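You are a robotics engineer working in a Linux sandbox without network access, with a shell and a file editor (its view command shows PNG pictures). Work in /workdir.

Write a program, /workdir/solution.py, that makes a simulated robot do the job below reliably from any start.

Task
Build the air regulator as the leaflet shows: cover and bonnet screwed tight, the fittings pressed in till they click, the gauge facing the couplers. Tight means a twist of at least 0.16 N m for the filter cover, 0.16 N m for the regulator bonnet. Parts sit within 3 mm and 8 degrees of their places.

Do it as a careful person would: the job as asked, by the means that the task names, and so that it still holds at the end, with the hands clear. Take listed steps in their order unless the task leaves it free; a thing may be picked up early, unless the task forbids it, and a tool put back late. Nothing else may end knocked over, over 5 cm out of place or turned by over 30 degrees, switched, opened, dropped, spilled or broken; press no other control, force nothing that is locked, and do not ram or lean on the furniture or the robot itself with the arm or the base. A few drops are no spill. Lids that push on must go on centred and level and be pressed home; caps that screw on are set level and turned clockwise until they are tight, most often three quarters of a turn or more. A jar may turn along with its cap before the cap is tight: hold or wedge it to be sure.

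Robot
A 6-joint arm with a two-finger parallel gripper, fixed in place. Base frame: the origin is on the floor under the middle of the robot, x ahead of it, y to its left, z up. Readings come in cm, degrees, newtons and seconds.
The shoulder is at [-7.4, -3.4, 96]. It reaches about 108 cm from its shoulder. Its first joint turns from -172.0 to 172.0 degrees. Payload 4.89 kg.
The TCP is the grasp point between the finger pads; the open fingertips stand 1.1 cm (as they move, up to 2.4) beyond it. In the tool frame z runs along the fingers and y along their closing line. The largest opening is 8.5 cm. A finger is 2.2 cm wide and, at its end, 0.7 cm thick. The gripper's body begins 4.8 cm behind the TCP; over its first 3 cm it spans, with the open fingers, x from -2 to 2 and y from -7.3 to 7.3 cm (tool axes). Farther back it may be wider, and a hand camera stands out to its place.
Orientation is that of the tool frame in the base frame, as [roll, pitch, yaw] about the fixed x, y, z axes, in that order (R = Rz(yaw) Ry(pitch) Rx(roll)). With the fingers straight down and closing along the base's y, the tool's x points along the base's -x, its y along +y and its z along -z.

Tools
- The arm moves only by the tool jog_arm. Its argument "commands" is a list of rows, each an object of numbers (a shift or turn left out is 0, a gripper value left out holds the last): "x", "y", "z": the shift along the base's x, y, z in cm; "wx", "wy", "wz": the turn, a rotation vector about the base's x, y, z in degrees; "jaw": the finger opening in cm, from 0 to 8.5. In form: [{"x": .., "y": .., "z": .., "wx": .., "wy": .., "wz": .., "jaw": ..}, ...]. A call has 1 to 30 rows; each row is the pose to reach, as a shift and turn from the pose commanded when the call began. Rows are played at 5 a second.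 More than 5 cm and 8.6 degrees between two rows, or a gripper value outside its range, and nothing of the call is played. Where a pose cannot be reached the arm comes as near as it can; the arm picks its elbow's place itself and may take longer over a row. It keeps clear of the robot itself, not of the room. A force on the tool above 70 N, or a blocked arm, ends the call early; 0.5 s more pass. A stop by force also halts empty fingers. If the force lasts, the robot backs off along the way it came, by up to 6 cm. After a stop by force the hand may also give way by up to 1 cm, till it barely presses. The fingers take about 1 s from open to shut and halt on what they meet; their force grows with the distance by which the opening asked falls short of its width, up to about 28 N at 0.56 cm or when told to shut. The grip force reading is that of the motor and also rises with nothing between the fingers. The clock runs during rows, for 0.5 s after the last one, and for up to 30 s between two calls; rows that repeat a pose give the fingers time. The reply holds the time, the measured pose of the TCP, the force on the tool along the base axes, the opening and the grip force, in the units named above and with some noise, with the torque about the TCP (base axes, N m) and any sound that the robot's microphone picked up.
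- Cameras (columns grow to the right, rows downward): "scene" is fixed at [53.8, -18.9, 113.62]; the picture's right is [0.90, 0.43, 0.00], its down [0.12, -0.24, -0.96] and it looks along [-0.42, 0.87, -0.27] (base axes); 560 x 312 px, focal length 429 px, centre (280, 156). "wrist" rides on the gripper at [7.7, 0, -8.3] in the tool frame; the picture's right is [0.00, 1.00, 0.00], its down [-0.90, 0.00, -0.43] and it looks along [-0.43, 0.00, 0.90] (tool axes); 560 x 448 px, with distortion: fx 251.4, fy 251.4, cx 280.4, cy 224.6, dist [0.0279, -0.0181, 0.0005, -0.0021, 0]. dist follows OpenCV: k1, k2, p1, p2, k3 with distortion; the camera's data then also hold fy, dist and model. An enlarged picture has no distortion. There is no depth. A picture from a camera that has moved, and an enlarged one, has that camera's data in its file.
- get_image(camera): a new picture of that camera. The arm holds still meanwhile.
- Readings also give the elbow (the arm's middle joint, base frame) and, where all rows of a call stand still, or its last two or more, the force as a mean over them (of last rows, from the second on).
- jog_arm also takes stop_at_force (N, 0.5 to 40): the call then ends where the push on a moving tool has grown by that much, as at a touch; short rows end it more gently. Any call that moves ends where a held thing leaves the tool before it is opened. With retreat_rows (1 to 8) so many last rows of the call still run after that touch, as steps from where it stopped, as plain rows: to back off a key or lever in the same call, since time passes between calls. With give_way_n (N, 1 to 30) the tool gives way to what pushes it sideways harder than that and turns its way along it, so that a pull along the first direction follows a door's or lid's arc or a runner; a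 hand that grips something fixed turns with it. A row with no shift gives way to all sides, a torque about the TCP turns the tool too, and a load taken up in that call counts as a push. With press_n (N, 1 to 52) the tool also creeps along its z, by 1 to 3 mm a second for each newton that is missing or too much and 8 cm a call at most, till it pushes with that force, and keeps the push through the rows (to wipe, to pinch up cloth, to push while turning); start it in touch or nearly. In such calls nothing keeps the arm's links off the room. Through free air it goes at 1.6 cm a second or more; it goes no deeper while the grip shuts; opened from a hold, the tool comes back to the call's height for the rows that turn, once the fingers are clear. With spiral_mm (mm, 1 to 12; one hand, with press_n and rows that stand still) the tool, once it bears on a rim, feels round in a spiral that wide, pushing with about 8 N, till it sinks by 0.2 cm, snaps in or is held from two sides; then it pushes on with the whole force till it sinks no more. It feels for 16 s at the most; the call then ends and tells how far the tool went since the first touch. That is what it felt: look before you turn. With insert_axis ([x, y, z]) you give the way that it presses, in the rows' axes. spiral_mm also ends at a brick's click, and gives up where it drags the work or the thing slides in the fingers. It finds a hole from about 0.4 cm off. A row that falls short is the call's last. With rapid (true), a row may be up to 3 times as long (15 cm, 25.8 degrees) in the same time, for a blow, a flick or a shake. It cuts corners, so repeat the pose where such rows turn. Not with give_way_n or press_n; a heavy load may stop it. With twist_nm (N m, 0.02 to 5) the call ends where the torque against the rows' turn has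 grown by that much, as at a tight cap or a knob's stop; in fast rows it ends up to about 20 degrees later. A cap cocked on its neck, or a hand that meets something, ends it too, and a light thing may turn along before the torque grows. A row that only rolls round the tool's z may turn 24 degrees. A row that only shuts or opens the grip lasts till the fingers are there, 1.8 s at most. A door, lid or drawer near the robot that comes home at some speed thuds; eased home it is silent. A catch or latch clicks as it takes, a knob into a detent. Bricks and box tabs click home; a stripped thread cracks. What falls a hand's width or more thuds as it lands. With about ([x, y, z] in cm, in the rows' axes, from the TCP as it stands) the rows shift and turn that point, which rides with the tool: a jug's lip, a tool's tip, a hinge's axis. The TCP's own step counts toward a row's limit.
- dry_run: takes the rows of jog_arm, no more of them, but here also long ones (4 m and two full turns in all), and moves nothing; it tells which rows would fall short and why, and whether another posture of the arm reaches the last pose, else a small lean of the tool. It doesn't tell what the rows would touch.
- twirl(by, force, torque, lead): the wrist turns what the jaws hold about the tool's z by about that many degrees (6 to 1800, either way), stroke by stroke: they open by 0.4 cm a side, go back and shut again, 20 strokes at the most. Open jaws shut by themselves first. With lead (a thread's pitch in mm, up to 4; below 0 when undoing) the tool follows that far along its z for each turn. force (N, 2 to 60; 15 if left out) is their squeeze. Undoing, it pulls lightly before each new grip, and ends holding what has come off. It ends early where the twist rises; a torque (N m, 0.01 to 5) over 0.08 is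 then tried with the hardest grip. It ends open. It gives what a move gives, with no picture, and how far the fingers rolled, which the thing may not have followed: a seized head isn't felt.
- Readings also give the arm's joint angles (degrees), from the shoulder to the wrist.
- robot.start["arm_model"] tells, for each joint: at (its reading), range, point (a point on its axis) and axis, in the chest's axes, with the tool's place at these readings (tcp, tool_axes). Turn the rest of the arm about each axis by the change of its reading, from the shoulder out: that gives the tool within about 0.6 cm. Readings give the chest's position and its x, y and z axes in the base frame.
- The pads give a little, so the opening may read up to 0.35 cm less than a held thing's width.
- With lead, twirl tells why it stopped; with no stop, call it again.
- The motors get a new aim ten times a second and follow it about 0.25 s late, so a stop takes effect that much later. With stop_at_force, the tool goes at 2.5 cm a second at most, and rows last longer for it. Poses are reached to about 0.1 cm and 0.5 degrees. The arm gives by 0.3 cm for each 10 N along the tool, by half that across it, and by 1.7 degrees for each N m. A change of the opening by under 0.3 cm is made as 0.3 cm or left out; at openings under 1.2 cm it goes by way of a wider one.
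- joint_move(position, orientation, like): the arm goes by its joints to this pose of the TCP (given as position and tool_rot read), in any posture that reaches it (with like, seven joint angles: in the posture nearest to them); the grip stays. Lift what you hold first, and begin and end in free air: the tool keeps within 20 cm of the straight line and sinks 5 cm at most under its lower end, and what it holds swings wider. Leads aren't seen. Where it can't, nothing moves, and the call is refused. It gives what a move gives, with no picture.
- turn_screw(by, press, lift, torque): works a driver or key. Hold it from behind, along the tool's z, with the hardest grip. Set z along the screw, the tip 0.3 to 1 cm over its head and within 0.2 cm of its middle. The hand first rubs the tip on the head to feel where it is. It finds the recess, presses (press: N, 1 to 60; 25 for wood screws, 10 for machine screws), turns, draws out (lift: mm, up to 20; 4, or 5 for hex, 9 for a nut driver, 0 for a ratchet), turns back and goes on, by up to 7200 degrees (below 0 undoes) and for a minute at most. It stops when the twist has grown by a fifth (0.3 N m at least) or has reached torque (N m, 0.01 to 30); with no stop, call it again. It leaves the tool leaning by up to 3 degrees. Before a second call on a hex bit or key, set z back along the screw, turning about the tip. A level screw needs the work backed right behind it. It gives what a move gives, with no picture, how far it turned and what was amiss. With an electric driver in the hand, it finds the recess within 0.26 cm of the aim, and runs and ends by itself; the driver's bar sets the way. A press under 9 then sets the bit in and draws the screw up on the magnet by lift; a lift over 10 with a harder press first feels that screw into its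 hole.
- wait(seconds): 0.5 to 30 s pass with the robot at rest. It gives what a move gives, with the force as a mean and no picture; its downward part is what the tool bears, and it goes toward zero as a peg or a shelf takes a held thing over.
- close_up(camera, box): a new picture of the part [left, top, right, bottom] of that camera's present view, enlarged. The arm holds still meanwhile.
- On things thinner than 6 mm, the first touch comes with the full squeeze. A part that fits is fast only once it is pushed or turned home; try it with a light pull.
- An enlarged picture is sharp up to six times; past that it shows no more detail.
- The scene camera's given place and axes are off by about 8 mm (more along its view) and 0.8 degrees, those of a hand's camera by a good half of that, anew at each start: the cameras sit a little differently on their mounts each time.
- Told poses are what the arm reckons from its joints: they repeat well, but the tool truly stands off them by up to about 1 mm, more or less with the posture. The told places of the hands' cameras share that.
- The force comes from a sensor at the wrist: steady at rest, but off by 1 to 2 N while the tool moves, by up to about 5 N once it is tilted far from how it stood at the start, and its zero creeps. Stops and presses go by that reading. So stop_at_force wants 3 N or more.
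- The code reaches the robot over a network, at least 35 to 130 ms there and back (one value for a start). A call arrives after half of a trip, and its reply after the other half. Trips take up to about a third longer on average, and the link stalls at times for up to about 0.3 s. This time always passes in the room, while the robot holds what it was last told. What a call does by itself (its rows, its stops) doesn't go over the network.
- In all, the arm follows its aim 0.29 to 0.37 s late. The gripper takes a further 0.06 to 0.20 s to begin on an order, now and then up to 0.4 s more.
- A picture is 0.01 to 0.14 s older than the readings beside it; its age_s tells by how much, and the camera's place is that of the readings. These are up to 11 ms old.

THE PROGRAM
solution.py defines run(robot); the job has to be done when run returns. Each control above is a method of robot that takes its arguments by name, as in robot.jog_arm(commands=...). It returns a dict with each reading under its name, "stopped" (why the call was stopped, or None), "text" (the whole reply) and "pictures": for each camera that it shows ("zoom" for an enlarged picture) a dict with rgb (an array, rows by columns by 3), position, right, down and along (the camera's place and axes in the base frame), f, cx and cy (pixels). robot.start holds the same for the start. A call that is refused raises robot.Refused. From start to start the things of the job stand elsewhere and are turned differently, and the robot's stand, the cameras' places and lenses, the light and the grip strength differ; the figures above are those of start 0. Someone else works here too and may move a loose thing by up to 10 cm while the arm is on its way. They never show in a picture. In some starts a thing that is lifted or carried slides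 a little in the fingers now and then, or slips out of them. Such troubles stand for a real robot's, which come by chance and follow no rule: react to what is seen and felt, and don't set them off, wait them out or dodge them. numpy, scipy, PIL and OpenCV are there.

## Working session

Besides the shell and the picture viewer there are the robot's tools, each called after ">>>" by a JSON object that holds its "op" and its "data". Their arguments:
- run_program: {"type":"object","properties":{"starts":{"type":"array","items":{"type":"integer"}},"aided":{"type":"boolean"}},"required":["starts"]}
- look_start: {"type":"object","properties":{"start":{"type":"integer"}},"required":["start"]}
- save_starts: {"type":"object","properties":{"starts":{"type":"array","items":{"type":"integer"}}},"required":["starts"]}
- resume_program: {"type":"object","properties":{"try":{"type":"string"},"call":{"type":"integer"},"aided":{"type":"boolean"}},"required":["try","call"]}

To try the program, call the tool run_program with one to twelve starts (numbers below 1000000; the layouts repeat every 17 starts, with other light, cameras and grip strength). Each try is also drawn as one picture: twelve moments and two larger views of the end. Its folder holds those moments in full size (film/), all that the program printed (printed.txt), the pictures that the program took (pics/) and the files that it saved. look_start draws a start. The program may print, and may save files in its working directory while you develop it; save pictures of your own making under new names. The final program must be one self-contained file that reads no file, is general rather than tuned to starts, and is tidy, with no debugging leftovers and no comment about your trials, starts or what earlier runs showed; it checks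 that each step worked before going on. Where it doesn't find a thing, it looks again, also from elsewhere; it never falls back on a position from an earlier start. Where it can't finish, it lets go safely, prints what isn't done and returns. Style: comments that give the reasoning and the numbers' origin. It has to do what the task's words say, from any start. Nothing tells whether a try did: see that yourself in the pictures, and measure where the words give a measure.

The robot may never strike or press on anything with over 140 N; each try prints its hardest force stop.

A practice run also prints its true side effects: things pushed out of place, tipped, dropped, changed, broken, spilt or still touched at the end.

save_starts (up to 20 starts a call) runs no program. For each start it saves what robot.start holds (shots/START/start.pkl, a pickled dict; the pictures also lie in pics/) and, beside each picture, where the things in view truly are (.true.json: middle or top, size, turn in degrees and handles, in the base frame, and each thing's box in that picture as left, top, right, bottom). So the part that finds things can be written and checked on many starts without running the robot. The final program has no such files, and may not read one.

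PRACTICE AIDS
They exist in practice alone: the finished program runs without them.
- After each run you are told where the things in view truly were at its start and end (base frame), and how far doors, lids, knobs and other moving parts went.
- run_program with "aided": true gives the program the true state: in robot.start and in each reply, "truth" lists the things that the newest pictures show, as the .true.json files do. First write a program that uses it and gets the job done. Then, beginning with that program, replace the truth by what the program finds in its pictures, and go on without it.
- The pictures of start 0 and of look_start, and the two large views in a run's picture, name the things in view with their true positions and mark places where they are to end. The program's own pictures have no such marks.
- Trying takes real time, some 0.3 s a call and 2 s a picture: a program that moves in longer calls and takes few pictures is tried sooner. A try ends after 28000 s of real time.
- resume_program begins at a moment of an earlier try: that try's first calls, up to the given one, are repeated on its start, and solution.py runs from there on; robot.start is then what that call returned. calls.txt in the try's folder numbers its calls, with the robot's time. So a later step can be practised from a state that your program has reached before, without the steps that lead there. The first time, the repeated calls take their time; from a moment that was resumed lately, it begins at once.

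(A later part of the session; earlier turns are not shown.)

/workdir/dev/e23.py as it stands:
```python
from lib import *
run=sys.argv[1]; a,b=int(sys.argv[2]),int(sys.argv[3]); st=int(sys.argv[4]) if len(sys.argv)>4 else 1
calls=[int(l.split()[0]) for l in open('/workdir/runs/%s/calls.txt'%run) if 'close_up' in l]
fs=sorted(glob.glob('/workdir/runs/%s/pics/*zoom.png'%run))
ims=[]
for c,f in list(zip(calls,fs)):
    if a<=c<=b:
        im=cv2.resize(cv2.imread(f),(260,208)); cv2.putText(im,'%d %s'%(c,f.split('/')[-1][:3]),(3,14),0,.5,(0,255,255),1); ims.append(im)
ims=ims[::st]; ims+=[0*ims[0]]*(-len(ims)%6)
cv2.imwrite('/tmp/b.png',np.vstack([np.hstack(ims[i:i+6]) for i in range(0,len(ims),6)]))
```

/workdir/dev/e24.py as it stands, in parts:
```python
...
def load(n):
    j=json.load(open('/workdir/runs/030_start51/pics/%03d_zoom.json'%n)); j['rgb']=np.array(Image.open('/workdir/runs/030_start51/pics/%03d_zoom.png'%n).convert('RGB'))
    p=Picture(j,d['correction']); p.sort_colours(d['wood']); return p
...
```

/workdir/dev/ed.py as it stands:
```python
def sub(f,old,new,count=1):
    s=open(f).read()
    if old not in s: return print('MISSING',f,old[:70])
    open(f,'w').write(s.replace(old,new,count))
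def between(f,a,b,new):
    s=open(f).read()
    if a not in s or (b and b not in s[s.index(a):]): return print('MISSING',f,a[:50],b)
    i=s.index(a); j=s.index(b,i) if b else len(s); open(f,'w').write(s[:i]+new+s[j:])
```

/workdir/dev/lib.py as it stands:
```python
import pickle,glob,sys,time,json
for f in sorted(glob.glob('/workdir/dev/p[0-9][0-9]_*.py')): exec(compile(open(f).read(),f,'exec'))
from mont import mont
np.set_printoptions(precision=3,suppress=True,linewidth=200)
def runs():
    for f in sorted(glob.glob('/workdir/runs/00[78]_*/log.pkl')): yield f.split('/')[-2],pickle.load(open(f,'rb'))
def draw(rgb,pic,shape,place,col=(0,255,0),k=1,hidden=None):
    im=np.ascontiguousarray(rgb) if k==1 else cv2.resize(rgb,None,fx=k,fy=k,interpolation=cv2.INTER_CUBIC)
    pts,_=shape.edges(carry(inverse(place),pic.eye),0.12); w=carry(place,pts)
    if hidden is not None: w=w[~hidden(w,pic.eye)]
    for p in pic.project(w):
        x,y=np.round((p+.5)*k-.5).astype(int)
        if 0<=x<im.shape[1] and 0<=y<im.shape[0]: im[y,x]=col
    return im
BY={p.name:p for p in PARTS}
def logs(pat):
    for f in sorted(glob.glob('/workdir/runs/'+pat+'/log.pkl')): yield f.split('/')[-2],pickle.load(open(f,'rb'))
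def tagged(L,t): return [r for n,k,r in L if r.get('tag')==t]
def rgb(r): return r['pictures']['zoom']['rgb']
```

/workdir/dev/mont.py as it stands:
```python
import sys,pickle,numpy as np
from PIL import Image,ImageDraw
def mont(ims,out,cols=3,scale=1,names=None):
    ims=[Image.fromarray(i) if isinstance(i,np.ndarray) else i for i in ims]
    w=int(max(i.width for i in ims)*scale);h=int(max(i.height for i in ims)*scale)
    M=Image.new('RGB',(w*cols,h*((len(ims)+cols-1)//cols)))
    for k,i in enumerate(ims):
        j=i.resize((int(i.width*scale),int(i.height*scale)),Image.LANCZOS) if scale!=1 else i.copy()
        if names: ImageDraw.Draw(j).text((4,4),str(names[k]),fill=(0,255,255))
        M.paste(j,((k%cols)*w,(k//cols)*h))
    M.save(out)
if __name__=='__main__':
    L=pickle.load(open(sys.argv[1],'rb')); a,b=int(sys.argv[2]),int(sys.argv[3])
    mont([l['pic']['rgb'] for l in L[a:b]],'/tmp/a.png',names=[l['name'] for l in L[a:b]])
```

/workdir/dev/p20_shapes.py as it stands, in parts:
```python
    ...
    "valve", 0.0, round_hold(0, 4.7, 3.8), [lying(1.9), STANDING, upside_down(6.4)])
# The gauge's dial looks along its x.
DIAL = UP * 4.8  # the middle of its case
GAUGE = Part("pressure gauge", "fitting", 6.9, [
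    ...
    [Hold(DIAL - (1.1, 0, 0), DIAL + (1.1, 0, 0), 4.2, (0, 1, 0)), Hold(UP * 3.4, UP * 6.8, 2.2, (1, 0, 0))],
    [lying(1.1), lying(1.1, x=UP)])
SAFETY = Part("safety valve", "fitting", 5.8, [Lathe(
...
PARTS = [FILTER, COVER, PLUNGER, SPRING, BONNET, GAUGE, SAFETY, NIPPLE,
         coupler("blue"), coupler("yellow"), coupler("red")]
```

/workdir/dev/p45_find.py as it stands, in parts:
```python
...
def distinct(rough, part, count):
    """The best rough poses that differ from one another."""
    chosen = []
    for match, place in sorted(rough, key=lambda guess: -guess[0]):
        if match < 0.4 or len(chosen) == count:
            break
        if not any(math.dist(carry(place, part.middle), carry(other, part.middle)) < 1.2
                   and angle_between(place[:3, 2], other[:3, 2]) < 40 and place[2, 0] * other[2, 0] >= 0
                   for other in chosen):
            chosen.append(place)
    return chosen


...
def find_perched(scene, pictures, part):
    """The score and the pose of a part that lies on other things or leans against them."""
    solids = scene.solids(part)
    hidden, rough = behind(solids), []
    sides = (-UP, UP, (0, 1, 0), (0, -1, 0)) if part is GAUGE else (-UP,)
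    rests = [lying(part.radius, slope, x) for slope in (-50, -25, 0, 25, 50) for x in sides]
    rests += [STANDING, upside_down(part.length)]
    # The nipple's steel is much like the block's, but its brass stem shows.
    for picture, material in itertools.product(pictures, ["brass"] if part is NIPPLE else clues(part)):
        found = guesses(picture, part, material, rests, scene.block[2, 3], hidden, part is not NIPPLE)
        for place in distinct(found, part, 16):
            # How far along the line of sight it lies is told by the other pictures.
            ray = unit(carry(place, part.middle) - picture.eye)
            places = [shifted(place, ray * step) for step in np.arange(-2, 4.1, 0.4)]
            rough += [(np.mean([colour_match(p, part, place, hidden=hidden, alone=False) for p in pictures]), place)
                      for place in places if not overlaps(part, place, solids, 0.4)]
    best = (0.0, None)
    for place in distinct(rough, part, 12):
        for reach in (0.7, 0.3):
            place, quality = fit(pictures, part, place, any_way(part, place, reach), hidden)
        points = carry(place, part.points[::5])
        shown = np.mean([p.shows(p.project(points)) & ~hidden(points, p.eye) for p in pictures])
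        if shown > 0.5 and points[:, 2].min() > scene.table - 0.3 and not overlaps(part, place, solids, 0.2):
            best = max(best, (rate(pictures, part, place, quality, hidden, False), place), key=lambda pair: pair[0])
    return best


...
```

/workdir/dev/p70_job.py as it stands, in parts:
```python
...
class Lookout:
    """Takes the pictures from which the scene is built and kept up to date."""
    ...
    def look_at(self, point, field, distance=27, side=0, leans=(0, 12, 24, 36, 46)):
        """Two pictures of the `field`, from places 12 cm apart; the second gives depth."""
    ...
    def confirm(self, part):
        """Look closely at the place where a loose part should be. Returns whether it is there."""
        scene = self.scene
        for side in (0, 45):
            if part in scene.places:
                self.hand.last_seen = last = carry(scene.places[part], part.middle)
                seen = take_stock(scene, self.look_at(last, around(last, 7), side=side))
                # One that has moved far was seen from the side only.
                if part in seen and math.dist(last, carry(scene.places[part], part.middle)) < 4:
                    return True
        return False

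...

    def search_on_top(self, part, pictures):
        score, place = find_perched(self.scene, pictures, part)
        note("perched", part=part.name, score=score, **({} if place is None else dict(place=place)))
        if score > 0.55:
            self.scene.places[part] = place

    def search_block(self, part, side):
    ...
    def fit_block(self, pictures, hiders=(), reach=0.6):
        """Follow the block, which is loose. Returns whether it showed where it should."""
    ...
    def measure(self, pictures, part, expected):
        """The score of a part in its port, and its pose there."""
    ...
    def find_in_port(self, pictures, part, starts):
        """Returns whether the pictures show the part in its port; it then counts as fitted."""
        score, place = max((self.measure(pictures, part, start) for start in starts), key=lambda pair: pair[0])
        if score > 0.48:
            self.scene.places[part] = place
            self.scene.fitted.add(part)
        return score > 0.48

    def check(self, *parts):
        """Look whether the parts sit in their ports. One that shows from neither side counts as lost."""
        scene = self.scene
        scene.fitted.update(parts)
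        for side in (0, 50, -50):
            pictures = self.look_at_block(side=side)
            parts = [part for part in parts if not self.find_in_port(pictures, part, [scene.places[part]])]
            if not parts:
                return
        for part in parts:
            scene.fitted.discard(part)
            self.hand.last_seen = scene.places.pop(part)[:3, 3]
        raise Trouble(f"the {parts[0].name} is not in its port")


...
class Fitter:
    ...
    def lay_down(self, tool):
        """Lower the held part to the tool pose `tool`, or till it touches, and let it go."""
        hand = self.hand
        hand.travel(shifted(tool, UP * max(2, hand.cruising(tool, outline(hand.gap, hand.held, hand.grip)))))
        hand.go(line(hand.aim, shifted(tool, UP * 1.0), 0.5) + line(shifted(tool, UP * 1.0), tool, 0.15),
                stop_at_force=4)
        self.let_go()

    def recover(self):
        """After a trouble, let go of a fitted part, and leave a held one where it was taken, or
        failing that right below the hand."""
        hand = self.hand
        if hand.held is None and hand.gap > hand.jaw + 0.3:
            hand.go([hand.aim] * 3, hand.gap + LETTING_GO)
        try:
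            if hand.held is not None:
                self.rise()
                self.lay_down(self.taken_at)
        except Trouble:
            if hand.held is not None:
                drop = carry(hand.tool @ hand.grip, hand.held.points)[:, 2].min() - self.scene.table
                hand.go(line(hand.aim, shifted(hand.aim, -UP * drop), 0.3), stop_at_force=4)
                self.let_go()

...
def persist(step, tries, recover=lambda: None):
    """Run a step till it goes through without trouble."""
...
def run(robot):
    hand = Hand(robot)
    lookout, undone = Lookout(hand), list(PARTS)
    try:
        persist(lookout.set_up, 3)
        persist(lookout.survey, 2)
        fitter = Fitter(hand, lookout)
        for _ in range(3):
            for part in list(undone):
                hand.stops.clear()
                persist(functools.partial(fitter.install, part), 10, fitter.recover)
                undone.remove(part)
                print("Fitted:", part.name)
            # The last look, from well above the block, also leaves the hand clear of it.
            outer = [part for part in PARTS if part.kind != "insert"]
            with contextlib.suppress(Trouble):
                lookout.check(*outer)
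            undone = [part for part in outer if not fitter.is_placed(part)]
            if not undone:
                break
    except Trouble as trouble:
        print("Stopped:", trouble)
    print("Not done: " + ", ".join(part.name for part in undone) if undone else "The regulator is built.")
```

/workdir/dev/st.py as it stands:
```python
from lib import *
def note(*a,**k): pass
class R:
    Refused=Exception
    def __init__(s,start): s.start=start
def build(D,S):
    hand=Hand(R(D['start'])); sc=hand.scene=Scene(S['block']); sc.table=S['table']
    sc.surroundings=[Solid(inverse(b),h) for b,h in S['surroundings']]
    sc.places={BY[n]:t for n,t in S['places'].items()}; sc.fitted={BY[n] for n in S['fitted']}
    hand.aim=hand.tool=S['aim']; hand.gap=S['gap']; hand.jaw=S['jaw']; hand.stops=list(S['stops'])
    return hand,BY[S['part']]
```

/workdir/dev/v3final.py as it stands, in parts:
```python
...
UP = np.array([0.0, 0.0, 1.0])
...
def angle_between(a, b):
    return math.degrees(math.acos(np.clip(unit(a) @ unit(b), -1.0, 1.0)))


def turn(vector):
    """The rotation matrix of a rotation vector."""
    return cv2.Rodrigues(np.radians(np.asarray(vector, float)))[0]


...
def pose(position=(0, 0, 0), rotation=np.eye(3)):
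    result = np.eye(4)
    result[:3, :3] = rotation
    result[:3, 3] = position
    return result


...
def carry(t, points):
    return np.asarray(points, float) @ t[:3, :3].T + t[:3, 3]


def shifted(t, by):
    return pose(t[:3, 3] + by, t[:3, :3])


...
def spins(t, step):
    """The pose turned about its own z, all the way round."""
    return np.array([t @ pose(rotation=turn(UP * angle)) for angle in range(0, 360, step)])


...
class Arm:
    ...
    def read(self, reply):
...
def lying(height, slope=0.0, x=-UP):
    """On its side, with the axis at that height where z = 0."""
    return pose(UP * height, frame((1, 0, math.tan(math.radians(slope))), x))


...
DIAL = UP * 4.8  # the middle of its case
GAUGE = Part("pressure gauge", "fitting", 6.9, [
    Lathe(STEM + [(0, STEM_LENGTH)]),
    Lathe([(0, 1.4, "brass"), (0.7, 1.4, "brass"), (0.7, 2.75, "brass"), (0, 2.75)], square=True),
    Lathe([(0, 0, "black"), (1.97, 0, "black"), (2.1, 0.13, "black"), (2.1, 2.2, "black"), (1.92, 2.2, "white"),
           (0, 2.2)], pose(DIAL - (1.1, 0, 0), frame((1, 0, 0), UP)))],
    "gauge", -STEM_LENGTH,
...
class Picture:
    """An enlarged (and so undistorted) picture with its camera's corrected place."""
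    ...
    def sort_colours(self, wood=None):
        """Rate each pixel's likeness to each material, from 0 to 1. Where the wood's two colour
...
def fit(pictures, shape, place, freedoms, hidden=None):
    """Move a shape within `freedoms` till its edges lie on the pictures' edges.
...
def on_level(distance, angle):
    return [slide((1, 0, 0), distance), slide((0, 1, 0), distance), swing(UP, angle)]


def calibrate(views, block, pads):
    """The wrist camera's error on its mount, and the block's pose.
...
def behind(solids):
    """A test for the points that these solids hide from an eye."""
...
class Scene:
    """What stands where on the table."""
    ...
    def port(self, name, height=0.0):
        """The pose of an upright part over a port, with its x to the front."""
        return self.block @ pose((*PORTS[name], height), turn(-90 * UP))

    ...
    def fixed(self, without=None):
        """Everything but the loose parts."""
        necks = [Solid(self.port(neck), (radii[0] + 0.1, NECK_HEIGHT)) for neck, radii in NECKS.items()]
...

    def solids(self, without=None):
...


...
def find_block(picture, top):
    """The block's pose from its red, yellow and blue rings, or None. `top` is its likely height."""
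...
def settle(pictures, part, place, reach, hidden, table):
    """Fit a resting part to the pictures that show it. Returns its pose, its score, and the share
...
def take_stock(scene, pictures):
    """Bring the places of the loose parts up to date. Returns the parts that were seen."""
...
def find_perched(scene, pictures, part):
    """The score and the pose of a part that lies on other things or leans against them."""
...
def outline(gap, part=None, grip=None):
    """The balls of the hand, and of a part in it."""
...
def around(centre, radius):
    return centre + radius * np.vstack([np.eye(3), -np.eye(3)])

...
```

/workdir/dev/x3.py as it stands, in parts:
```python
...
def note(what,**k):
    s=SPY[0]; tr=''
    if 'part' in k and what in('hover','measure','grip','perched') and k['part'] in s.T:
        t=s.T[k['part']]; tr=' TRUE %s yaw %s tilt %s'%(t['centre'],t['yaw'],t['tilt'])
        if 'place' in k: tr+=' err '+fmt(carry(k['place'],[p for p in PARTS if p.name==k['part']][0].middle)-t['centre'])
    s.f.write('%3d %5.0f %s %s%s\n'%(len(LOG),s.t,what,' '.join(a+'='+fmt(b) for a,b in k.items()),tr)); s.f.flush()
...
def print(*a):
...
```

```bash
cd /workdir; cmp solution.py dev/v3final.py && echo "final build in place"
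```

```text
final build in place
```

>>> {"op": "run_program", "data": {"starts": [84,85,86,87,88]}}

```text
start 84: the program ran to its end; ended at 775 s after 329 calls; force stops 0; side effects: none; picture: runs/038_start84/film.png
truly, at the start (base frame, cm): filter element middle [45.7, 69.0, 76.0], turned 144.0 degrees; valve plunger middle [20.1, 50.4, 76.5], turned 146.0 degrees; coil spring middle [32.1, 75.1, 75.5], turned -93.0 degrees; hose nipple middle [17.3, 96.7, 74.9], turned -91.0 degrees; red coupler middle [7.2, 71.7, 75.1], turned 17.0 degrees; yellow coupler middle [27.7, 83.7, 75.1], turned -17.0 degrees; blue coupler middle [61.9, 60.7, 75.1], turned -57.0 degrees; safety valve middle [45.2, 58.3, 74.9], turned 167.0 degrees; pressure gauge middle [47.4, 36.3, 75.1], turned -39.0 degrees; filter cover middle [16.8, 61.4, 76.1], turned -74.0 degrees; regulator bonnet middle [51.9, 63.3, 75.9], turned -127.0 degrees; cylinder liner middle [72.1, 26.2, 76.5], turned -45.0 degrees; valve plate middle [81.3, 20.5, 74.5], turned -48.0 degrees
truly, at the end (base frame, cm): hose nipple middle [17.5, 71.8, 77.9], turned 151.0 degrees; red coupler middle [20.4, 68.9, 78.0], turned -137.0 degrees; yellow coupler middle [23.2, 65.9, 78.0], turned -150.0 degrees; blue coupler middle [26.1, 62.9, 78.0], turned -147.0 degrees; safety valve middle [28.9, 60.0, 78.3], turned -49.0 degrees; pressure gauge middle [32.0, 64.3, 78.9], turned -46.0 degrees; filter cover middle [22.3, 74.4, 79.5], turned -148.0 degrees; regulator bonnet middle [27.1, 69.4, 80.0], turned -110.0 degrees; regulator block middle [25.5, 68.1, 75.9], turned -46.0 degrees; wooden stand middle [40.0, 50.6, 75.1], turned -45.0 degrees; leaflet middle [49.4, 92.1,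 87.3], turned -43.0 degrees; wooden stand middle [8.1, 82.4, 75.1], turned -45.0 degrees
Fitted: filter element
Fitted: filter cover
Fitted: valve plunger
Fitted: coil spring
Fitted: regulator bonnet
Fitted: pressure gauge
Fitted: safety valve
Fitted: hose nipple
Fitted: blue coupler
Fitted: yellow coupler
Fitted: red coupler
The regulator is built.

start 85: the program ran to its end; ended at 860 s after 321 calls; force stops 0; side effects: none; picture: runs/038_start85/film.png
truly, at the start (base frame, cm): filter element middle [35.2, 72.1, 76.0], turned 110.0 degrees; valve plunger middle [32.9, 65.3, 76.5], turned 16.0 degrees; coil spring middle [41.6, 71.1, 75.5], turned -76.0 degrees; hose nipple middle [9.4, 70.8, 74.9], turned -164.0 degrees; red coupler middle [13.7, 76.9, 75.1], turned 119.0 degrees; yellow coupler middle [-0.3, 71.5, 75.1], turned 148.0 degrees; blue coupler middle [5.5, 58.8, 75.1], turned 26.0 degrees; safety valve middle [26.1, 73.7, 74.9], turned -106.0 degrees; pressure gauge middle [21.1, 48.5, 75.1], turned -109.0 degrees; filter cover middle [22.7, 87.4, 76.1], turned 0.0 degrees; regulator bonnet middle [47.1, 54.2, 75.9], turned -6.0 degrees; wooden stand middle [4.6, 78.8, 75.1], turned -45.0 degrees
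truly, at the end (base frame, cm): hose nipple middle [9.4, 70.8, 74.9], turned -164.0 degrees; red coupler middle [13.7, 76.9, 75.1], turned 119.0 degrees; yellow coupler middle [-0.3, 71.5, 75.1], turned 148.0 degrees; blue coupler middle [5.5, 58.8, 75.1], turned 26.0 degrees; safety valve middle [26.1, 73.7, 74.9], turned -106.0 degrees; pressure gauge middle [8.8, 39.4, 75.6], turned -174.0 degrees; filter cover middle [18.6, 70.6, 79.5], turned -47.0 degrees; regulator bonnet middle [22.9, 65.0, 80.0], turned -14.0 degrees; regulator block middle [21.1, 63.9, 75.9], turned -52.0 degrees; wooden stand middle [36.4, 47.0, 75.1], turned -45.0 degrees; wooden stand middle [4.6, 78.8, 75.1], turned -45.0 degrees
Fitted: filter element
Trouble: there is no room to set the filter cover in
Fitted: filter cover
Fitted: valve plunger
Fitted: coil spring
Fitted: regulator bonnet
Trouble: the pressure gauge slipped out of the fingers
Trouble: there is no room to set the pressure gauge in
Trouble: there is no room to set the pressure gauge in
Trouble: the pressure gauge slipped out of the fingers
Trouble: the pressure gauge is no longer where it was
Trouble: the pressure gauge is no longer where it was
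Trouble: the pressure gauge is no longer where it was
Trouble: the pressure gauge is no longer where it was
Trouble: the pressure gauge is no longer where it was
Trouble: the pressure gauge is no longer where it was
Stopped: the pressure gauge is no longer where it was
Not done: pressure gauge, safety valve, hose nipple, blue coupler, yellow coupler, red coupler

start 86: the program ran to its end; ended at 927 s after 407 calls; force stops 0; side effects: none; picture: runs/038_start86/film.png
truly, at the start (base frame, cm): filter element middle [44.8, 53.5, 76.0], turned 35.0 degrees; valve plunger middle [79.0, 7.5, 76.5], turned 119.0 degrees; coil spring middle [51.8, 4.2, 75.5], turned -79.0 degrees; hose nipple middle [64.3, 58.7, 74.9], turned -84.0 degrees; red coupler middle [74.1, 44.8, 75.1], turned 137.0 degrees; yellow coupler middle [71.1, 28.3, 75.1], turned -60.0 degrees; blue coupler middle [69.8, -4.6, 75.1], turned -92.0 degrees; safety valve middle [48.1, 10.9, 74.9], turned 153.0 degrees; pressure gauge middle [76.4, 17.3, 75.1], turned 111.0 degrees; filter cover middle [75.4, 36.5, 76.1], turned -116.0 degrees; regulator bonnet middle [45.7, -3.2, 75.9], turned 130.0 degrees; wooden stand middle [59.0, 2.5, 75.1], turned -90.0 degrees; regulator block middle [61.0, 25.0, 75.9], turned -90.0 degrees
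truly, at the end (base frame, cm): hose nipple middle [57.9, 33.3, 77.9], turned 100.0 degrees; red coupler middle [57.9, 29.2, 78.0], turned 24.0 degrees; yellow coupler middle [57.9, 25.1, 78.0], turned 162.0 degrees; blue coupler middle [58.0, 21.0, 78.0], turned 141.0 degrees; safety valve middle [58.0, 16.9, 78.3], turned -113.0 degrees; pressure gauge middle [63.2, 17.9, 78.9], turned -90.0 degrees; filter cover middle [63.1, 31.9, 79.5], turned 115.0 degrees; regulator bonnet middle [63.1, 24.9, 80.0], turned -113.0 degrees; regulator block middle [61.0, 25.1, 75.9], turned -90.0 degrees; wooden stand middle [59.0, 2.5, 75.1], turned -90.0 degrees; leaflet middle [96.0, 21.0, 87.3], turned -95.0 degrees; wooden stand middle [58.9, 47.6, 75.1], turned -90.0 degrees
Fitted: filter element
Fitted: filter cover
Fitted: valve plunger
Fitted: coil spring
Fitted: regulator bonnet
Trouble: the pressure gauge is no longer where it was
Fitted: pressure gauge
Fitted: safety valve
Fitted: hose nipple
Fitted: blue coupler
Trouble: the yellow coupler cannot be made out in the fingers
Fitted: yellow coupler
Trouble: the red coupler slipped out of the fingers
Trouble: the red coupler slipped out of the fingers
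Fitted: red coupler
The regulator is built.

start 87: the program ran to its end; ended at 811 s after 341 calls; force stops 0; side effects: none; picture: runs/038_start87/film.png
truly, at the start (base frame, cm): filter element middle [64.9, 12.1, 76.0], turned -52.0 degrees; valve plunger middle [63.1, -14.3, 76.5], turned -80.0 degrees; coil spring middle [62.5, -5.3, 75.5], turned -115.0 degrees; hose nipple middle [71.9, 9.9, 74.9], turned 118.0 degrees; red coupler middle [55.2, 47.7, 75.1], turned -72.0 degrees; yellow coupler middle [42.2, 21.5, 75.1], turned 73.0 degrees; blue coupler middle [70.2, -0.5, 75.1], turned 86.0 degrees; safety valve middle [46.9, -1.8, 74.9], turned 44.0 degrees; pressure gauge middle [54.8, -27.3, 75.1], turned -88.0 degrees; filter cover middle [34.4, 32.2, 76.1], turned 146.0 degrees; regulator bonnet middle [72.3, -28.7, 75.9], turned -157.0 degrees; wooden stand middle [54.0, 32.5, 75.1], turned -90.0 degrees; regulator block middle [56.0, 10.0, 75.9], turned -90.0 degrees
truly, at the end (base frame, cm): hose nipple middle [53.1, 18.7, 77.9], turned 93.0 degrees; red coupler middle [52.9, 14.6, 78.0], turned 138.0 degrees; yellow coupler middle [52.6, 10.5, 78.0], turned 151.0 degrees; blue coupler middle [52.3, 6.4, 78.0], turned 142.0 degrees; safety valve middle [52.1, 2.3, 78.3], turned -112.0 degrees; pressure gauge middle [57.3, 3.0, 78.9], turned -94.0 degrees; filter cover middle [58.2, 17.0, 79.5], turned -107.0 degrees; regulator bonnet middle [57.8, 10.0, 80.0], turned 145.0 degrees; wooden stand middle [54.0, -12.5, 75.1], turned -90.0 degrees; regulator block middle [55.7, 10.3, 75.9], turned -94.0 degrees; leaflet middle [88.6, -1.5, 87.3], turned -92.0 degrees; wooden stand middle [54.0, 32.5, 75.1],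 turned -90.0 degrees
Fitted: filter element
Fitted: filter cover
Fitted: valve plunger
Fitted: coil spring
Fitted: regulator bonnet
Fitted: pressure gauge
Fitted: safety valve
Fitted: hose nipple
Fitted: blue coupler
Fitted: yellow coupler
Fitted: red coupler
The regulator is built.

start 88: the program ran to its end; ended at 852 s after 360 calls; force stops 0; side effects: none; picture: runs/038_start88/film.png
truly, at the start (base frame, cm): filter element middle [28.1, 97.2, 76.0], turned -69.0 degrees; valve plunger middle [36.6, 45.0, 76.5], turned -98.0 degrees; coil spring middle [37.8, 77.4, 75.5], turned 7.0 degrees; hose nipple middle [10.7, 66.1, 74.9], turned 21.0 degrees; red coupler middle [20.3, 89.1, 75.1], turned -117.0 degrees; yellow coupler middle [42.7, 63.6, 75.1], turned -116.0 degrees; blue coupler middle [49.6, 66.1, 75.1], turned 88.0 degrees; safety valve middle [66.5, 50.5, 74.9], turned -24.0 degrees; pressure gauge middle [53.6, 48.1, 75.1], turned 90.0 degrees; filter cover middle [29.5, 78.7, 76.1], turned 49.0 degrees; regulator bonnet middle [47.2, 56.3, 75.9], turned -20.0 degrees; regulator block middle [29.0, 64.3, 75.9], turned -45.0 degrees; wooden stand middle [43.5, 47.0, 75.1], turned -45.0 degrees; wooden stand middle [11.7, 78.8, 75.1], turned -45.0 degrees
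truly, at the end (base frame, cm): hose nipple middle [21.0, 68.2, 77.9], turned 142.0 degrees; red coupler middle [23.8, 65.2, 78.0], turned 168.0 degrees; yellow coupler middle [26.7, 62.3, 78.0], turned -177.0 degrees; blue coupler middle [29.5, 59.3, 78.0], turned -161.0 degrees; safety valve middle [32.4, 56.4, 78.3], turned -37.0 degrees; pressure gauge middle [35.4, 60.7, 78.9], turned -46.0 degrees; filter cover middle [25.7, 70.8, 79.5], turned 2.0 degrees; regulator bonnet middle [30.6, 65.7, 80.0], turned -32.0 degrees; regulator block middle [28.9, 64.4, 75.9], turned -46.0 degrees; wooden stand middle [43.5, 47.0, 75.1], turned -45.0 degrees; leaflet middle [55.1, 81.1, 87.3], turned -45.0 degrees; wooden stand middle [11.7, 78.8, 75.1], turned -45.0 degrees
Fitted: filter element
Fitted: filter cover
Fitted: valve plunger
Fitted: coil spring
Fitted: regulator bonnet
Fitted: pressure gauge
Fitted: safety valve
Fitted: hose nipple
Fitted: blue coupler
Fitted: yellow coupler
Fitted: red coupler
The regulator is built.
```

```bash
cd /workdir/dev; grep -n twirl ../runs/038_start85/calls.txt; a=$(grep twirl ../runs/038_start85/calls.txt | tail -1 | cut -d' ' -f1); python e23.py 038_start85 $((a+6)) $((a+85)); cp /tmp/b.png /tmp/b1.png; python e23.py 038_start85 $((a+86)) 321; cp /tmp/b.png /tmp/b2.png
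```

```text
94:94 224.7 s twirl
95:95 277.8 s twirl
169:169 449.1 s twirl
170:170 498.8 s twirl
```

View /tmp/b1.png

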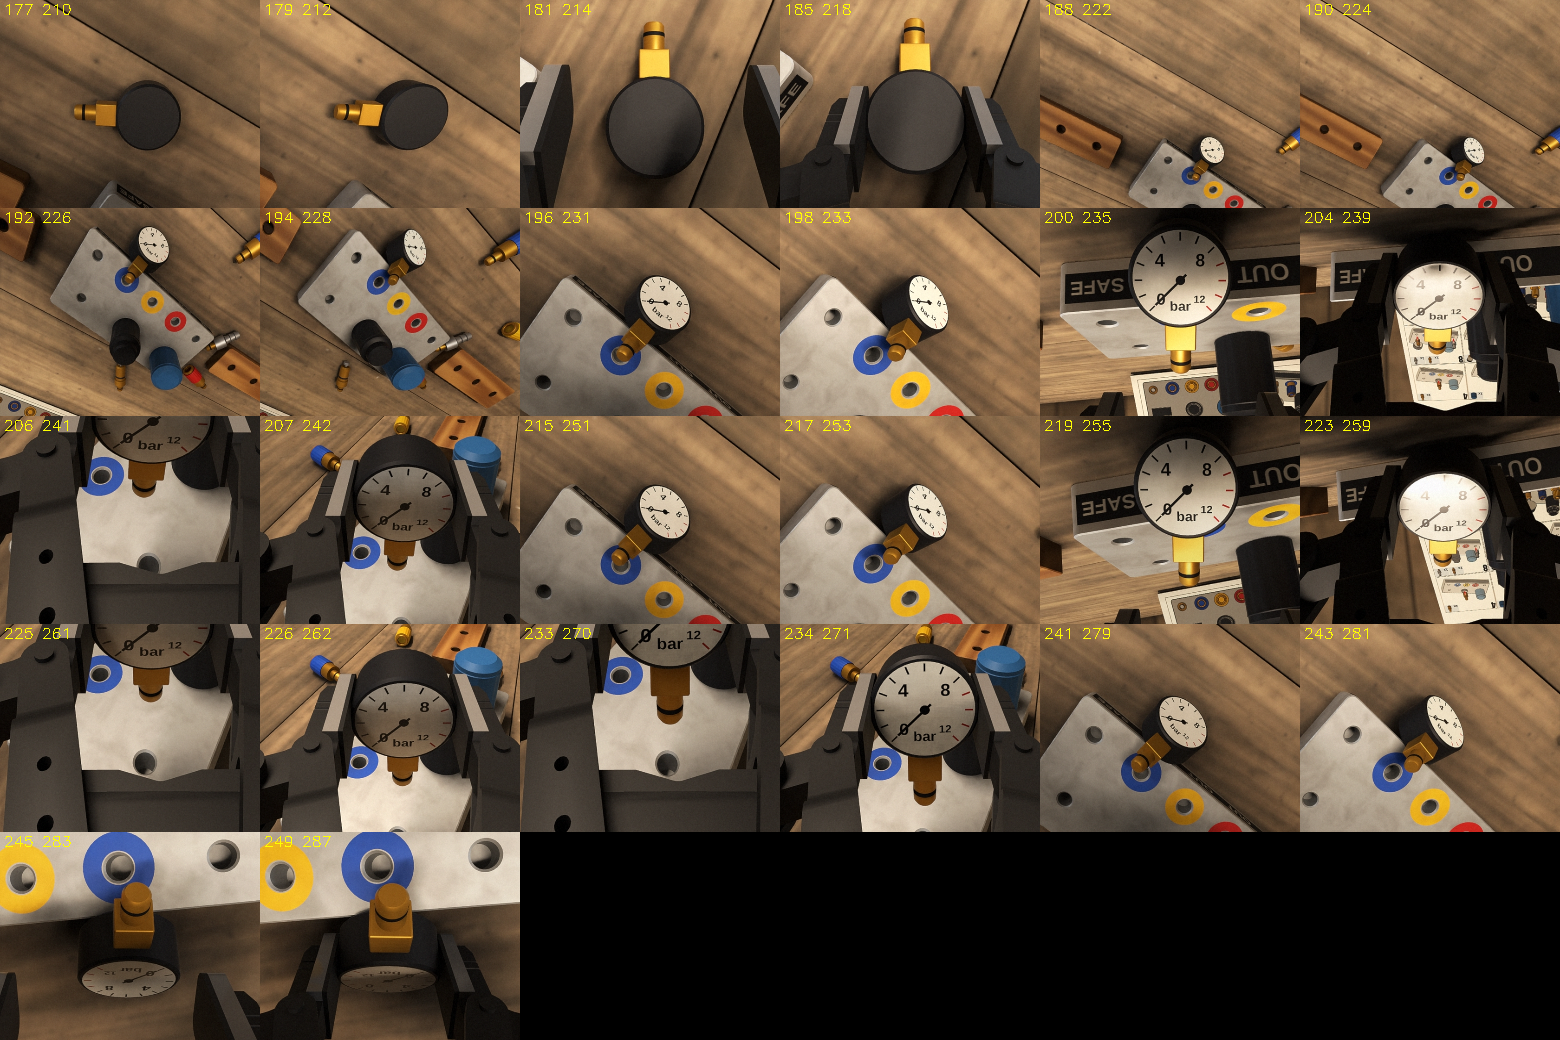

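View /tmp/b2.png

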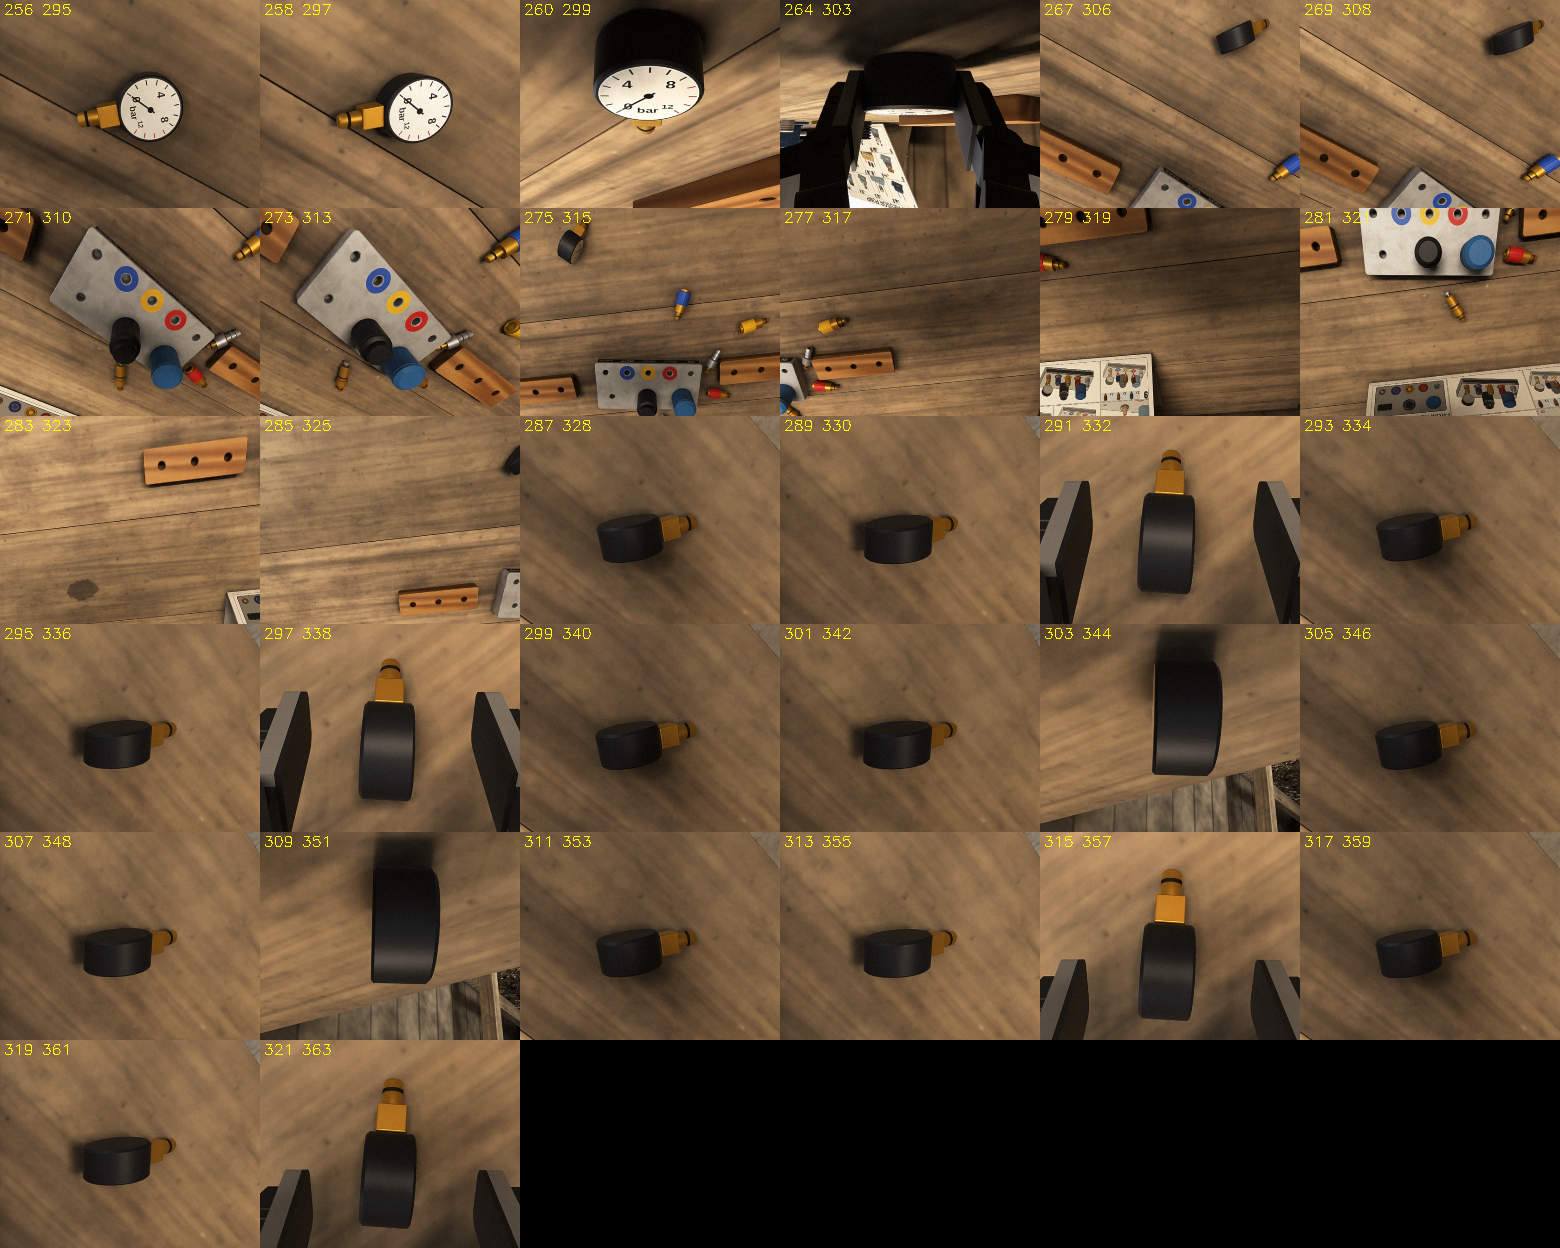

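```bash
cd /workdir/dev; cat > un.py <<'EOF'
exec(open('st.py').read())
def shots(run):
    calls=[int(l.split()[0]) for l in open('/workdir/runs/%s/calls.txt'%run) if 'close_up' in l]
    out={}
    for c,f in zip(calls,sorted(glob.glob('/workdir/runs/%s/pics/*zoom.png'%run))):
        j=json.load(open(f[:-3]+'json')); j['rgb']=np.ascontiguousarray(cv2.imread(f)[...,::-1]); out[c]=j
    return out
def setup(run):
    Z=shots(run); w=json.load(open('/workdir/runs/%s/pics/000_wrist.json'%run))
    p=Picture(Z[2]); p.sort_colours(); B=find_block(p,77.8); wood=p.wood
    def pic(c,corr=np.eye(4)):
        q=Picture(Z[c],corr); q.sort_colours(wood); return q
    corr,B=calibrate([pic(c) for c in (4,6,8,10)],B,[])
    return Z,(lambda c: pic(c,corr)),B
EOF
cat > e33.py <<'EOF'
exec(open('un.py').read())
Z,pic,B=setup('038_start85'); print(B[:3,3])
flat=GAUGE.rests[:2]
rim=[lying(0.4,20.7,(0,s,0)) for s in (1,-1)]; rim=[shifted(r,-carry(r,GAUGE.middle)*(1,1,0)) for r in rim]
print('dial height',carry(rim[0],DIAL),'lowest',carry(rim[0],GAUGE.points)[:,2].min(),'middle',carry(rim[0],GAUGE.middle))
for cs in ((267,269),(287,289),(293,295),(177,179),(256,258)):
    P=[pic(c) for c in cs]
    for name,rests in (('flat',flat),('flat+rim',flat+rim)):
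        GAUGE.rests=rests; S=Scene(B); t0=time.time(); seen=take_stock(S,P)
        if GAUGE in S.places:
            pl=S.places[GAUGE]; _,s,q=settle(P,GAUGE,pl,0.3,behind(S.fixed()),S.table)
            print(cs,name,carry(pl,GAUGE.middle).round(2),pl[2,:3].round(2),'score %.2f quality %.2f'%(s,q),'%.1fs'%(time.time()-t0))
        else: print(cs,name,'not found')
    GAUGE.rests=flat; S=Scene(B); t0=time.time(); s,pl=find_perched(S,P,GAUGE)
    print(cs,'perched %.2f'%s,None if pl is None else (carry(pl,GAUGE.middle).round(2),pl[2,:3].round(2),round(fit(P,GAUGE,pl,on_level(.1,1))[1],2)),'%.1fs'%(time.time()-t0))
EOF
time python e33.py
```

```text
[21.876 64.374 76.8  ]
dial height [1.263 0.    2.097] lowest -0.0021046441260789694 middle [0.    0.    1.619]
(267, 269) flat not found
(267, 269) flat+rim [ 8.75 39.45 75.62] [ 0.   -0.94  0.35] score 0.84 quality 0.74 3.9s
(267, 269) perched 0.84 (array([ 8.68, 39.45, 75.47]), array([-0.  ,  0.94,  0.34]), 0.78) 11.4s
(287, 289) flat [ 8.54 39.48 75.1 ] [-1.  0.  0.] score 0.57 quality 0.26 2.4s
(287, 289) flat+rim [ 8.7  39.38 75.62] [0.   0.94 0.35] score 0.81 quality 0.59 2.6s
(287, 289) perched 0.77 (array([ 8.69, 39.41, 75.5 ]), array([0.  , 0.94, 0.34]), 0.64) 9.7s
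(293, 295) flat [ 8.61 39.45 75.1 ] [-1.  0.  0.] score 0.59 quality 0.25 2.4s
(293, 295) flat+rim [ 8.72 39.4  75.62] [0.   0.94 0.35] score 0.81 quality 0.61 3.0s
(293, 295) perched 0.78 (array([ 8.72, 39.41, 75.57]), array([-0.01, -0.94,  0.35]), 0.66) 10.2s
(177, 179) flat [21.02 48.56 75.1 ] [-1.  0.  0.] score 0.89 quality 0.75 3.5s
(177, 179) flat+rim [21.02 48.56 75.1 ] [-1.  0.  0.] score 0.89 quality 0.75 4.0s
(177, 179) perched 0.44 (array([21.19, 47.76, 76.95]), array([-0.13,  0.83, -0.54]), 0.17) 11.1s
(256, 258) flat [18.82 42.76 75.1 ] [1. 0. 0.] score 0.83 quality 0.68 2.2s
(256, 258) flat+rim [18.82 42.76 75.1 ] [1. 0. 0.] score 0.83 quality 0.68 2.3s
(256, 258) perched 0.80 (array([18.83, 42.77, 75.04]), array([ 1.  ,  0.01, -0.02]), 0.72) 7.4s
real	1m23.014s
user	2m15.113s
sys	0m1.546s
```

```bash
cd /workdir/dev; cat > /tmp/e.py <<'EOF'
from ed import *
sub('p20_shapes.py','''# The gauge's dial looks along its x.
''','''# The gauge's dial looks along its x. It rests on a face, or on its rim and the tip of its stem.
''')
sub('p20_shapes.py','''    [lying(1.1), lying(1.1, x=UP)])''','''    [lying(1.1), lying(1.1, x=UP), lying(0.4, 20.7, (0, 1, 0)), lying(0.4, 20.7, (0, -1, 0))])''')
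sub('p45_find.py','''                   and angle_between(place[:3, 2], other[:3, 2]) < 40 and place[2, 0] * other[2, 0] >= 0
                   for other in chosen):''','''                   and angle_between(place[:3, 2], other[:3, 2]) < 40
                   and (part is not GAUGE or angle_between(place[:3, 0], other[:3, 0]) < 60) for other in chosen):''')
sub('p45_find.py','np.arange(-2, 4.1, 0.4)','np.arange(-2, 4.9, 0.4)')
sub('p70_job.py','''                seen = take_stock(scene, self.look_at(last, around(last, 7), side=side))
                # One that has moved far was seen from the side only.
                if part in seen and math.dist(last, carry(scene.places[part], part.middle)) < 4:
                    return True
''','''                pictures = self.look_at(last, around(last, 7), side=side)
                seen = take_stock(scene, pictures)
                # One that has moved far was seen from the side only.
                if part in seen and math.dist(last, carry(scene.places[part], part.middle)) < 4:
                    # A wrong posture can match the colours, but it does not match half of the outline.
                    _, score, quality = settle(pictures, part, scene.places[part], 0.2, behind(scene.solids(part)),
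                                               scene.table)
                    note("confirm", part=part.name, score=score, q=quality, place=scene.places[part])
                    if quality < 0.45:
                        self.search_on_top(part, pictures, score)
                    return True
''')
sub('p70_job.py','''    def search_on_top(self, part, pictures):
''','''    def search_on_top(self, part, pictures, to_beat=0.55):
''')
sub('p70_job.py','''        if score > 0.55:
            self.scene.places[part] = place
''','''        if score > to_beat:
            self.scene.places[part] = place
''')
sub('p70_job.py','''            parts = [part for part in parts if not self.find_in_port(pictures, part, [scene.places[part]])]
''','''            # A gauge that was taken edge on may have its dial on either side.
            parts = [part for part in parts if not self.find_in_port(
                pictures, part, spins(scene.places[part], 180 if part is GAUGE else 360))]
''')
sub('p70_job.py','''                self.lay_down(self.taken_at)
''','''                self.lay_down(self.taken_at)
                hand.stops.append(self.taken_at)
''')
sub('p70_job.py','persist(functools.partial(fitter.install, part), 10, fitter.recover)','persist(functools.partial(fitter.install, part), 15, fitter.recover)')
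sub('x3.py',"('hover','measure','grip','perched')","('hover','measure','grip','perched','confirm')")
EOF
PYTHONPATH=. python /tmp/e.py
cat > e34.py <<'EOF'
exec(open('un.py').read())
import os
# how well do the pictures of the block tell the dial from the back?
for run in sys.argv[1:]:
    d=pickle.load(open('/workdir/runs/%s/log2.pkl'%run,'rb')); L=d['log']; out=[]
    for l in open('/workdir/runs/%s/notes.txt'%run):
        if ' measure part=pressure gauge' not in l: continue
        n=int(l.split()[0]); cs=[i for i in range(n) if L[i][0]=='close_up'][-2:]
        P=[Picture(L[i][2]['pictures']['zoom'],d['correction']) for i in cs]
        for p in P: p.sort_colours(d['wood'])
        T={t['name']:t for i in cs for t in L[i][2]['truth']}
        if 'regulator block' not in T: continue
        b=T['regulator block']; B=pose([*b['centre'][:2],d['block'][2,3]],turn(UP*b['yaw']))
        S=Scene(B); lo=Lookout(None); lo.scene=S
        for p in PARTS[:5]: S.places[p]=S.port(p.port,p.seat); S.fitted.add(p)
        lo.fit_block(P)
        yaw=float(l.split(' yaw=')[1].split()[0]); st=S.port('gauge',-1.3)@pose(rotation=turn(UP*yaw))
        out.append('yaw %4.0f: %.2f / %.2f'%(yaw,*[lo.measure(P,GAUGE,x)[0] for x in spins(st,180)]))
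    print(run,out,flush=True)
EOF
export OMP_NUM_THREADS=1 OPENBLAS_NUM_THREADS=1
timeout 500 python e34.py 032_start51 032_start55 033_start50 033_start53 > /tmp/o1.txt 2>&1 & timeout 500 python e34.py 033_start57 036_start62 026_start47 026_start48 > /tmp/o2.txt 2>&1; wait; cat /tmp/o1.txt /tmp/o2.txt
```

```text
Traceback (most recent call last):
  File "/workdir/dev/e34.py", line 16, in <module>
    lo.fit_block(P)
    ~~~~~~~~~~~~^^^
  File "/workdir/dev/p70_job.py", line 151, in fit_block
    note("block", q=quality, found=found, shift=(block - scene.block)[:3, 3], turn=gap_between(block, scene.block)[1])
    ^^^^
NameError: name 'note' is not defined. Did you mean: 'None'?
Traceback (most recent call last):
  File "/workdir/dev/e34.py", line 16, in <module>
    lo.fit_block(P)
    ~~~~~~~~~~~~^^^
  File "/workdir/dev/p70_job.py", line 151, in fit_block
    note("block", q=quality, found=found, shift=(block - scene.block)[:3, 3], turn=gap_between(block, scene.block)[1])
    ^^^^
NameError: name 'note' is not defined. Did you mean: 'None'?
```

```bash
cd /workdir/dev; echo "def note(*a,**k): pass" >> lib.py
export OMP_NUM_THREADS=1 OPENBLAS_NUM_THREADS=1
timeout 500 python e34.py 032_start51 032_start55 033_start50 033_start53 > /tmp/o1.txt 2>&1 & timeout 500 python e34.py 033_start57 036_start62 026_start47 026_start48 > /tmp/o2.txt 2>&1; wait; cat /tmp/o1.txt /tmp/o2.txt
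cat > e35.py <<'EOF'
exec(open('un.py').read())
Z,pic,B=setup('038_start85')
B=pose([21.3,64.0,B[2,3]],turn(UP*-50))
for cs in ((192,194),(196,198),(215,217),(241,243),(177,179),(287,289)):
    P=[pic(c) for c in cs]; S=Scene(B); lo=Lookout(None); lo.scene=S
    for p in PARTS[:5]: S.places[p]=S.port(p.port,p.seat); S.fitted.add(p)
    if cs[0]>190 and cs[0]<250: lo.fit_block(P,reach=2.0)
    s,pl=find_perched(S,P,GAUGE)
    print(cs,'perched %.2f'%s,None if pl is None else (carry(pl,GAUGE.middle).round(2),pl[2,:3].round(2)))
EOF
timeout 300 python e35.py
```

```text
032_start51 ['yaw -110: 0.70 / 0.74', 'yaw   -0: 0.69 / 0.58', 'yaw   -1: 0.69 / 0.59']
032_start55 ['yaw  -92: 0.82 / 0.80', 'yaw   -0: 0.81 / 0.68', 'yaw   -0: 0.79 / 0.69']
033_start50 ['yaw -150: 0.75 / 0.76', 'yaw   -0: 0.79 / 0.69', 'yaw   -0: 0.76 / 0.70']
033_start53 ['yaw -149: 0.69 / 0.64', 'yaw   -0: 0.76 / 0.63', 'yaw   -1: 0.75 / 0.63']
033_start57 ['yaw   -0: 0.16 / 0.08', 'yaw   30: 0.16 / 0.09', 'yaw   57: 0.15 / 0.09', 'yaw  101: 0.00 / 0.00', 'yaw  102: 0.00 / 0.08', 'yaw  138: 0.00 / 0.15', 'yaw -173: 0.07 / 0.15', 'yaw -150: 0.07 / 0.15', 'yaw -113: 0.00 / 0.00', 'yaw  -78: 0.00 / 0.00', 'yaw  -73: 0.00 / 0.00', 'yaw  -31: 0.15 / 0.00', 'yaw -170: 0.70 / 0.57', 'yaw   -0: 0.78 / 0.69', 'yaw    0: 0.79 / 0.69']
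036_start62 ['yaw -140: 0.73 / 0.66', 'yaw   -0: 0.79 / 0.71', 'yaw   -0: 0.76 / 0.73']
026_start47 ['yaw  -71: 0.77 / 0.80', 'yaw    0: 0.81 / 0.66', 'yaw    1: 0.79 / 0.66']
026_start48 ['yaw -170: 0.73 / 0.69', 'yaw   -0: 0.83 / 0.69', 'yaw    1: 0.80 / 0.69']
(192, 194) perched 0.74 (array([18.75, 56.92, 77.17]), array([ 0.67,  0.07, -0.74]))
(196, 198) perched 0.70 (array([18.78, 56.92, 77.21]), array([ 0.66,  0.07, -0.75]))
(215, 217) perched 0.74 (array([18.85, 56.76, 77.12]), array([ 0.66,  0.15, -0.73]))
(241, 243) perched 0.75 (array([18.96, 56.83, 77.26]), array([ 0.59,  0.16, -0.79]))
(177, 179) perched 0.85 (array([21.03, 48.56, 75.07]), array([-1.  , -0.  , -0.01]))
(287, 289) perched 0.78 (array([ 8.69, 39.4 , 75.51]), array([0.  , 0.94, 0.34]))
```

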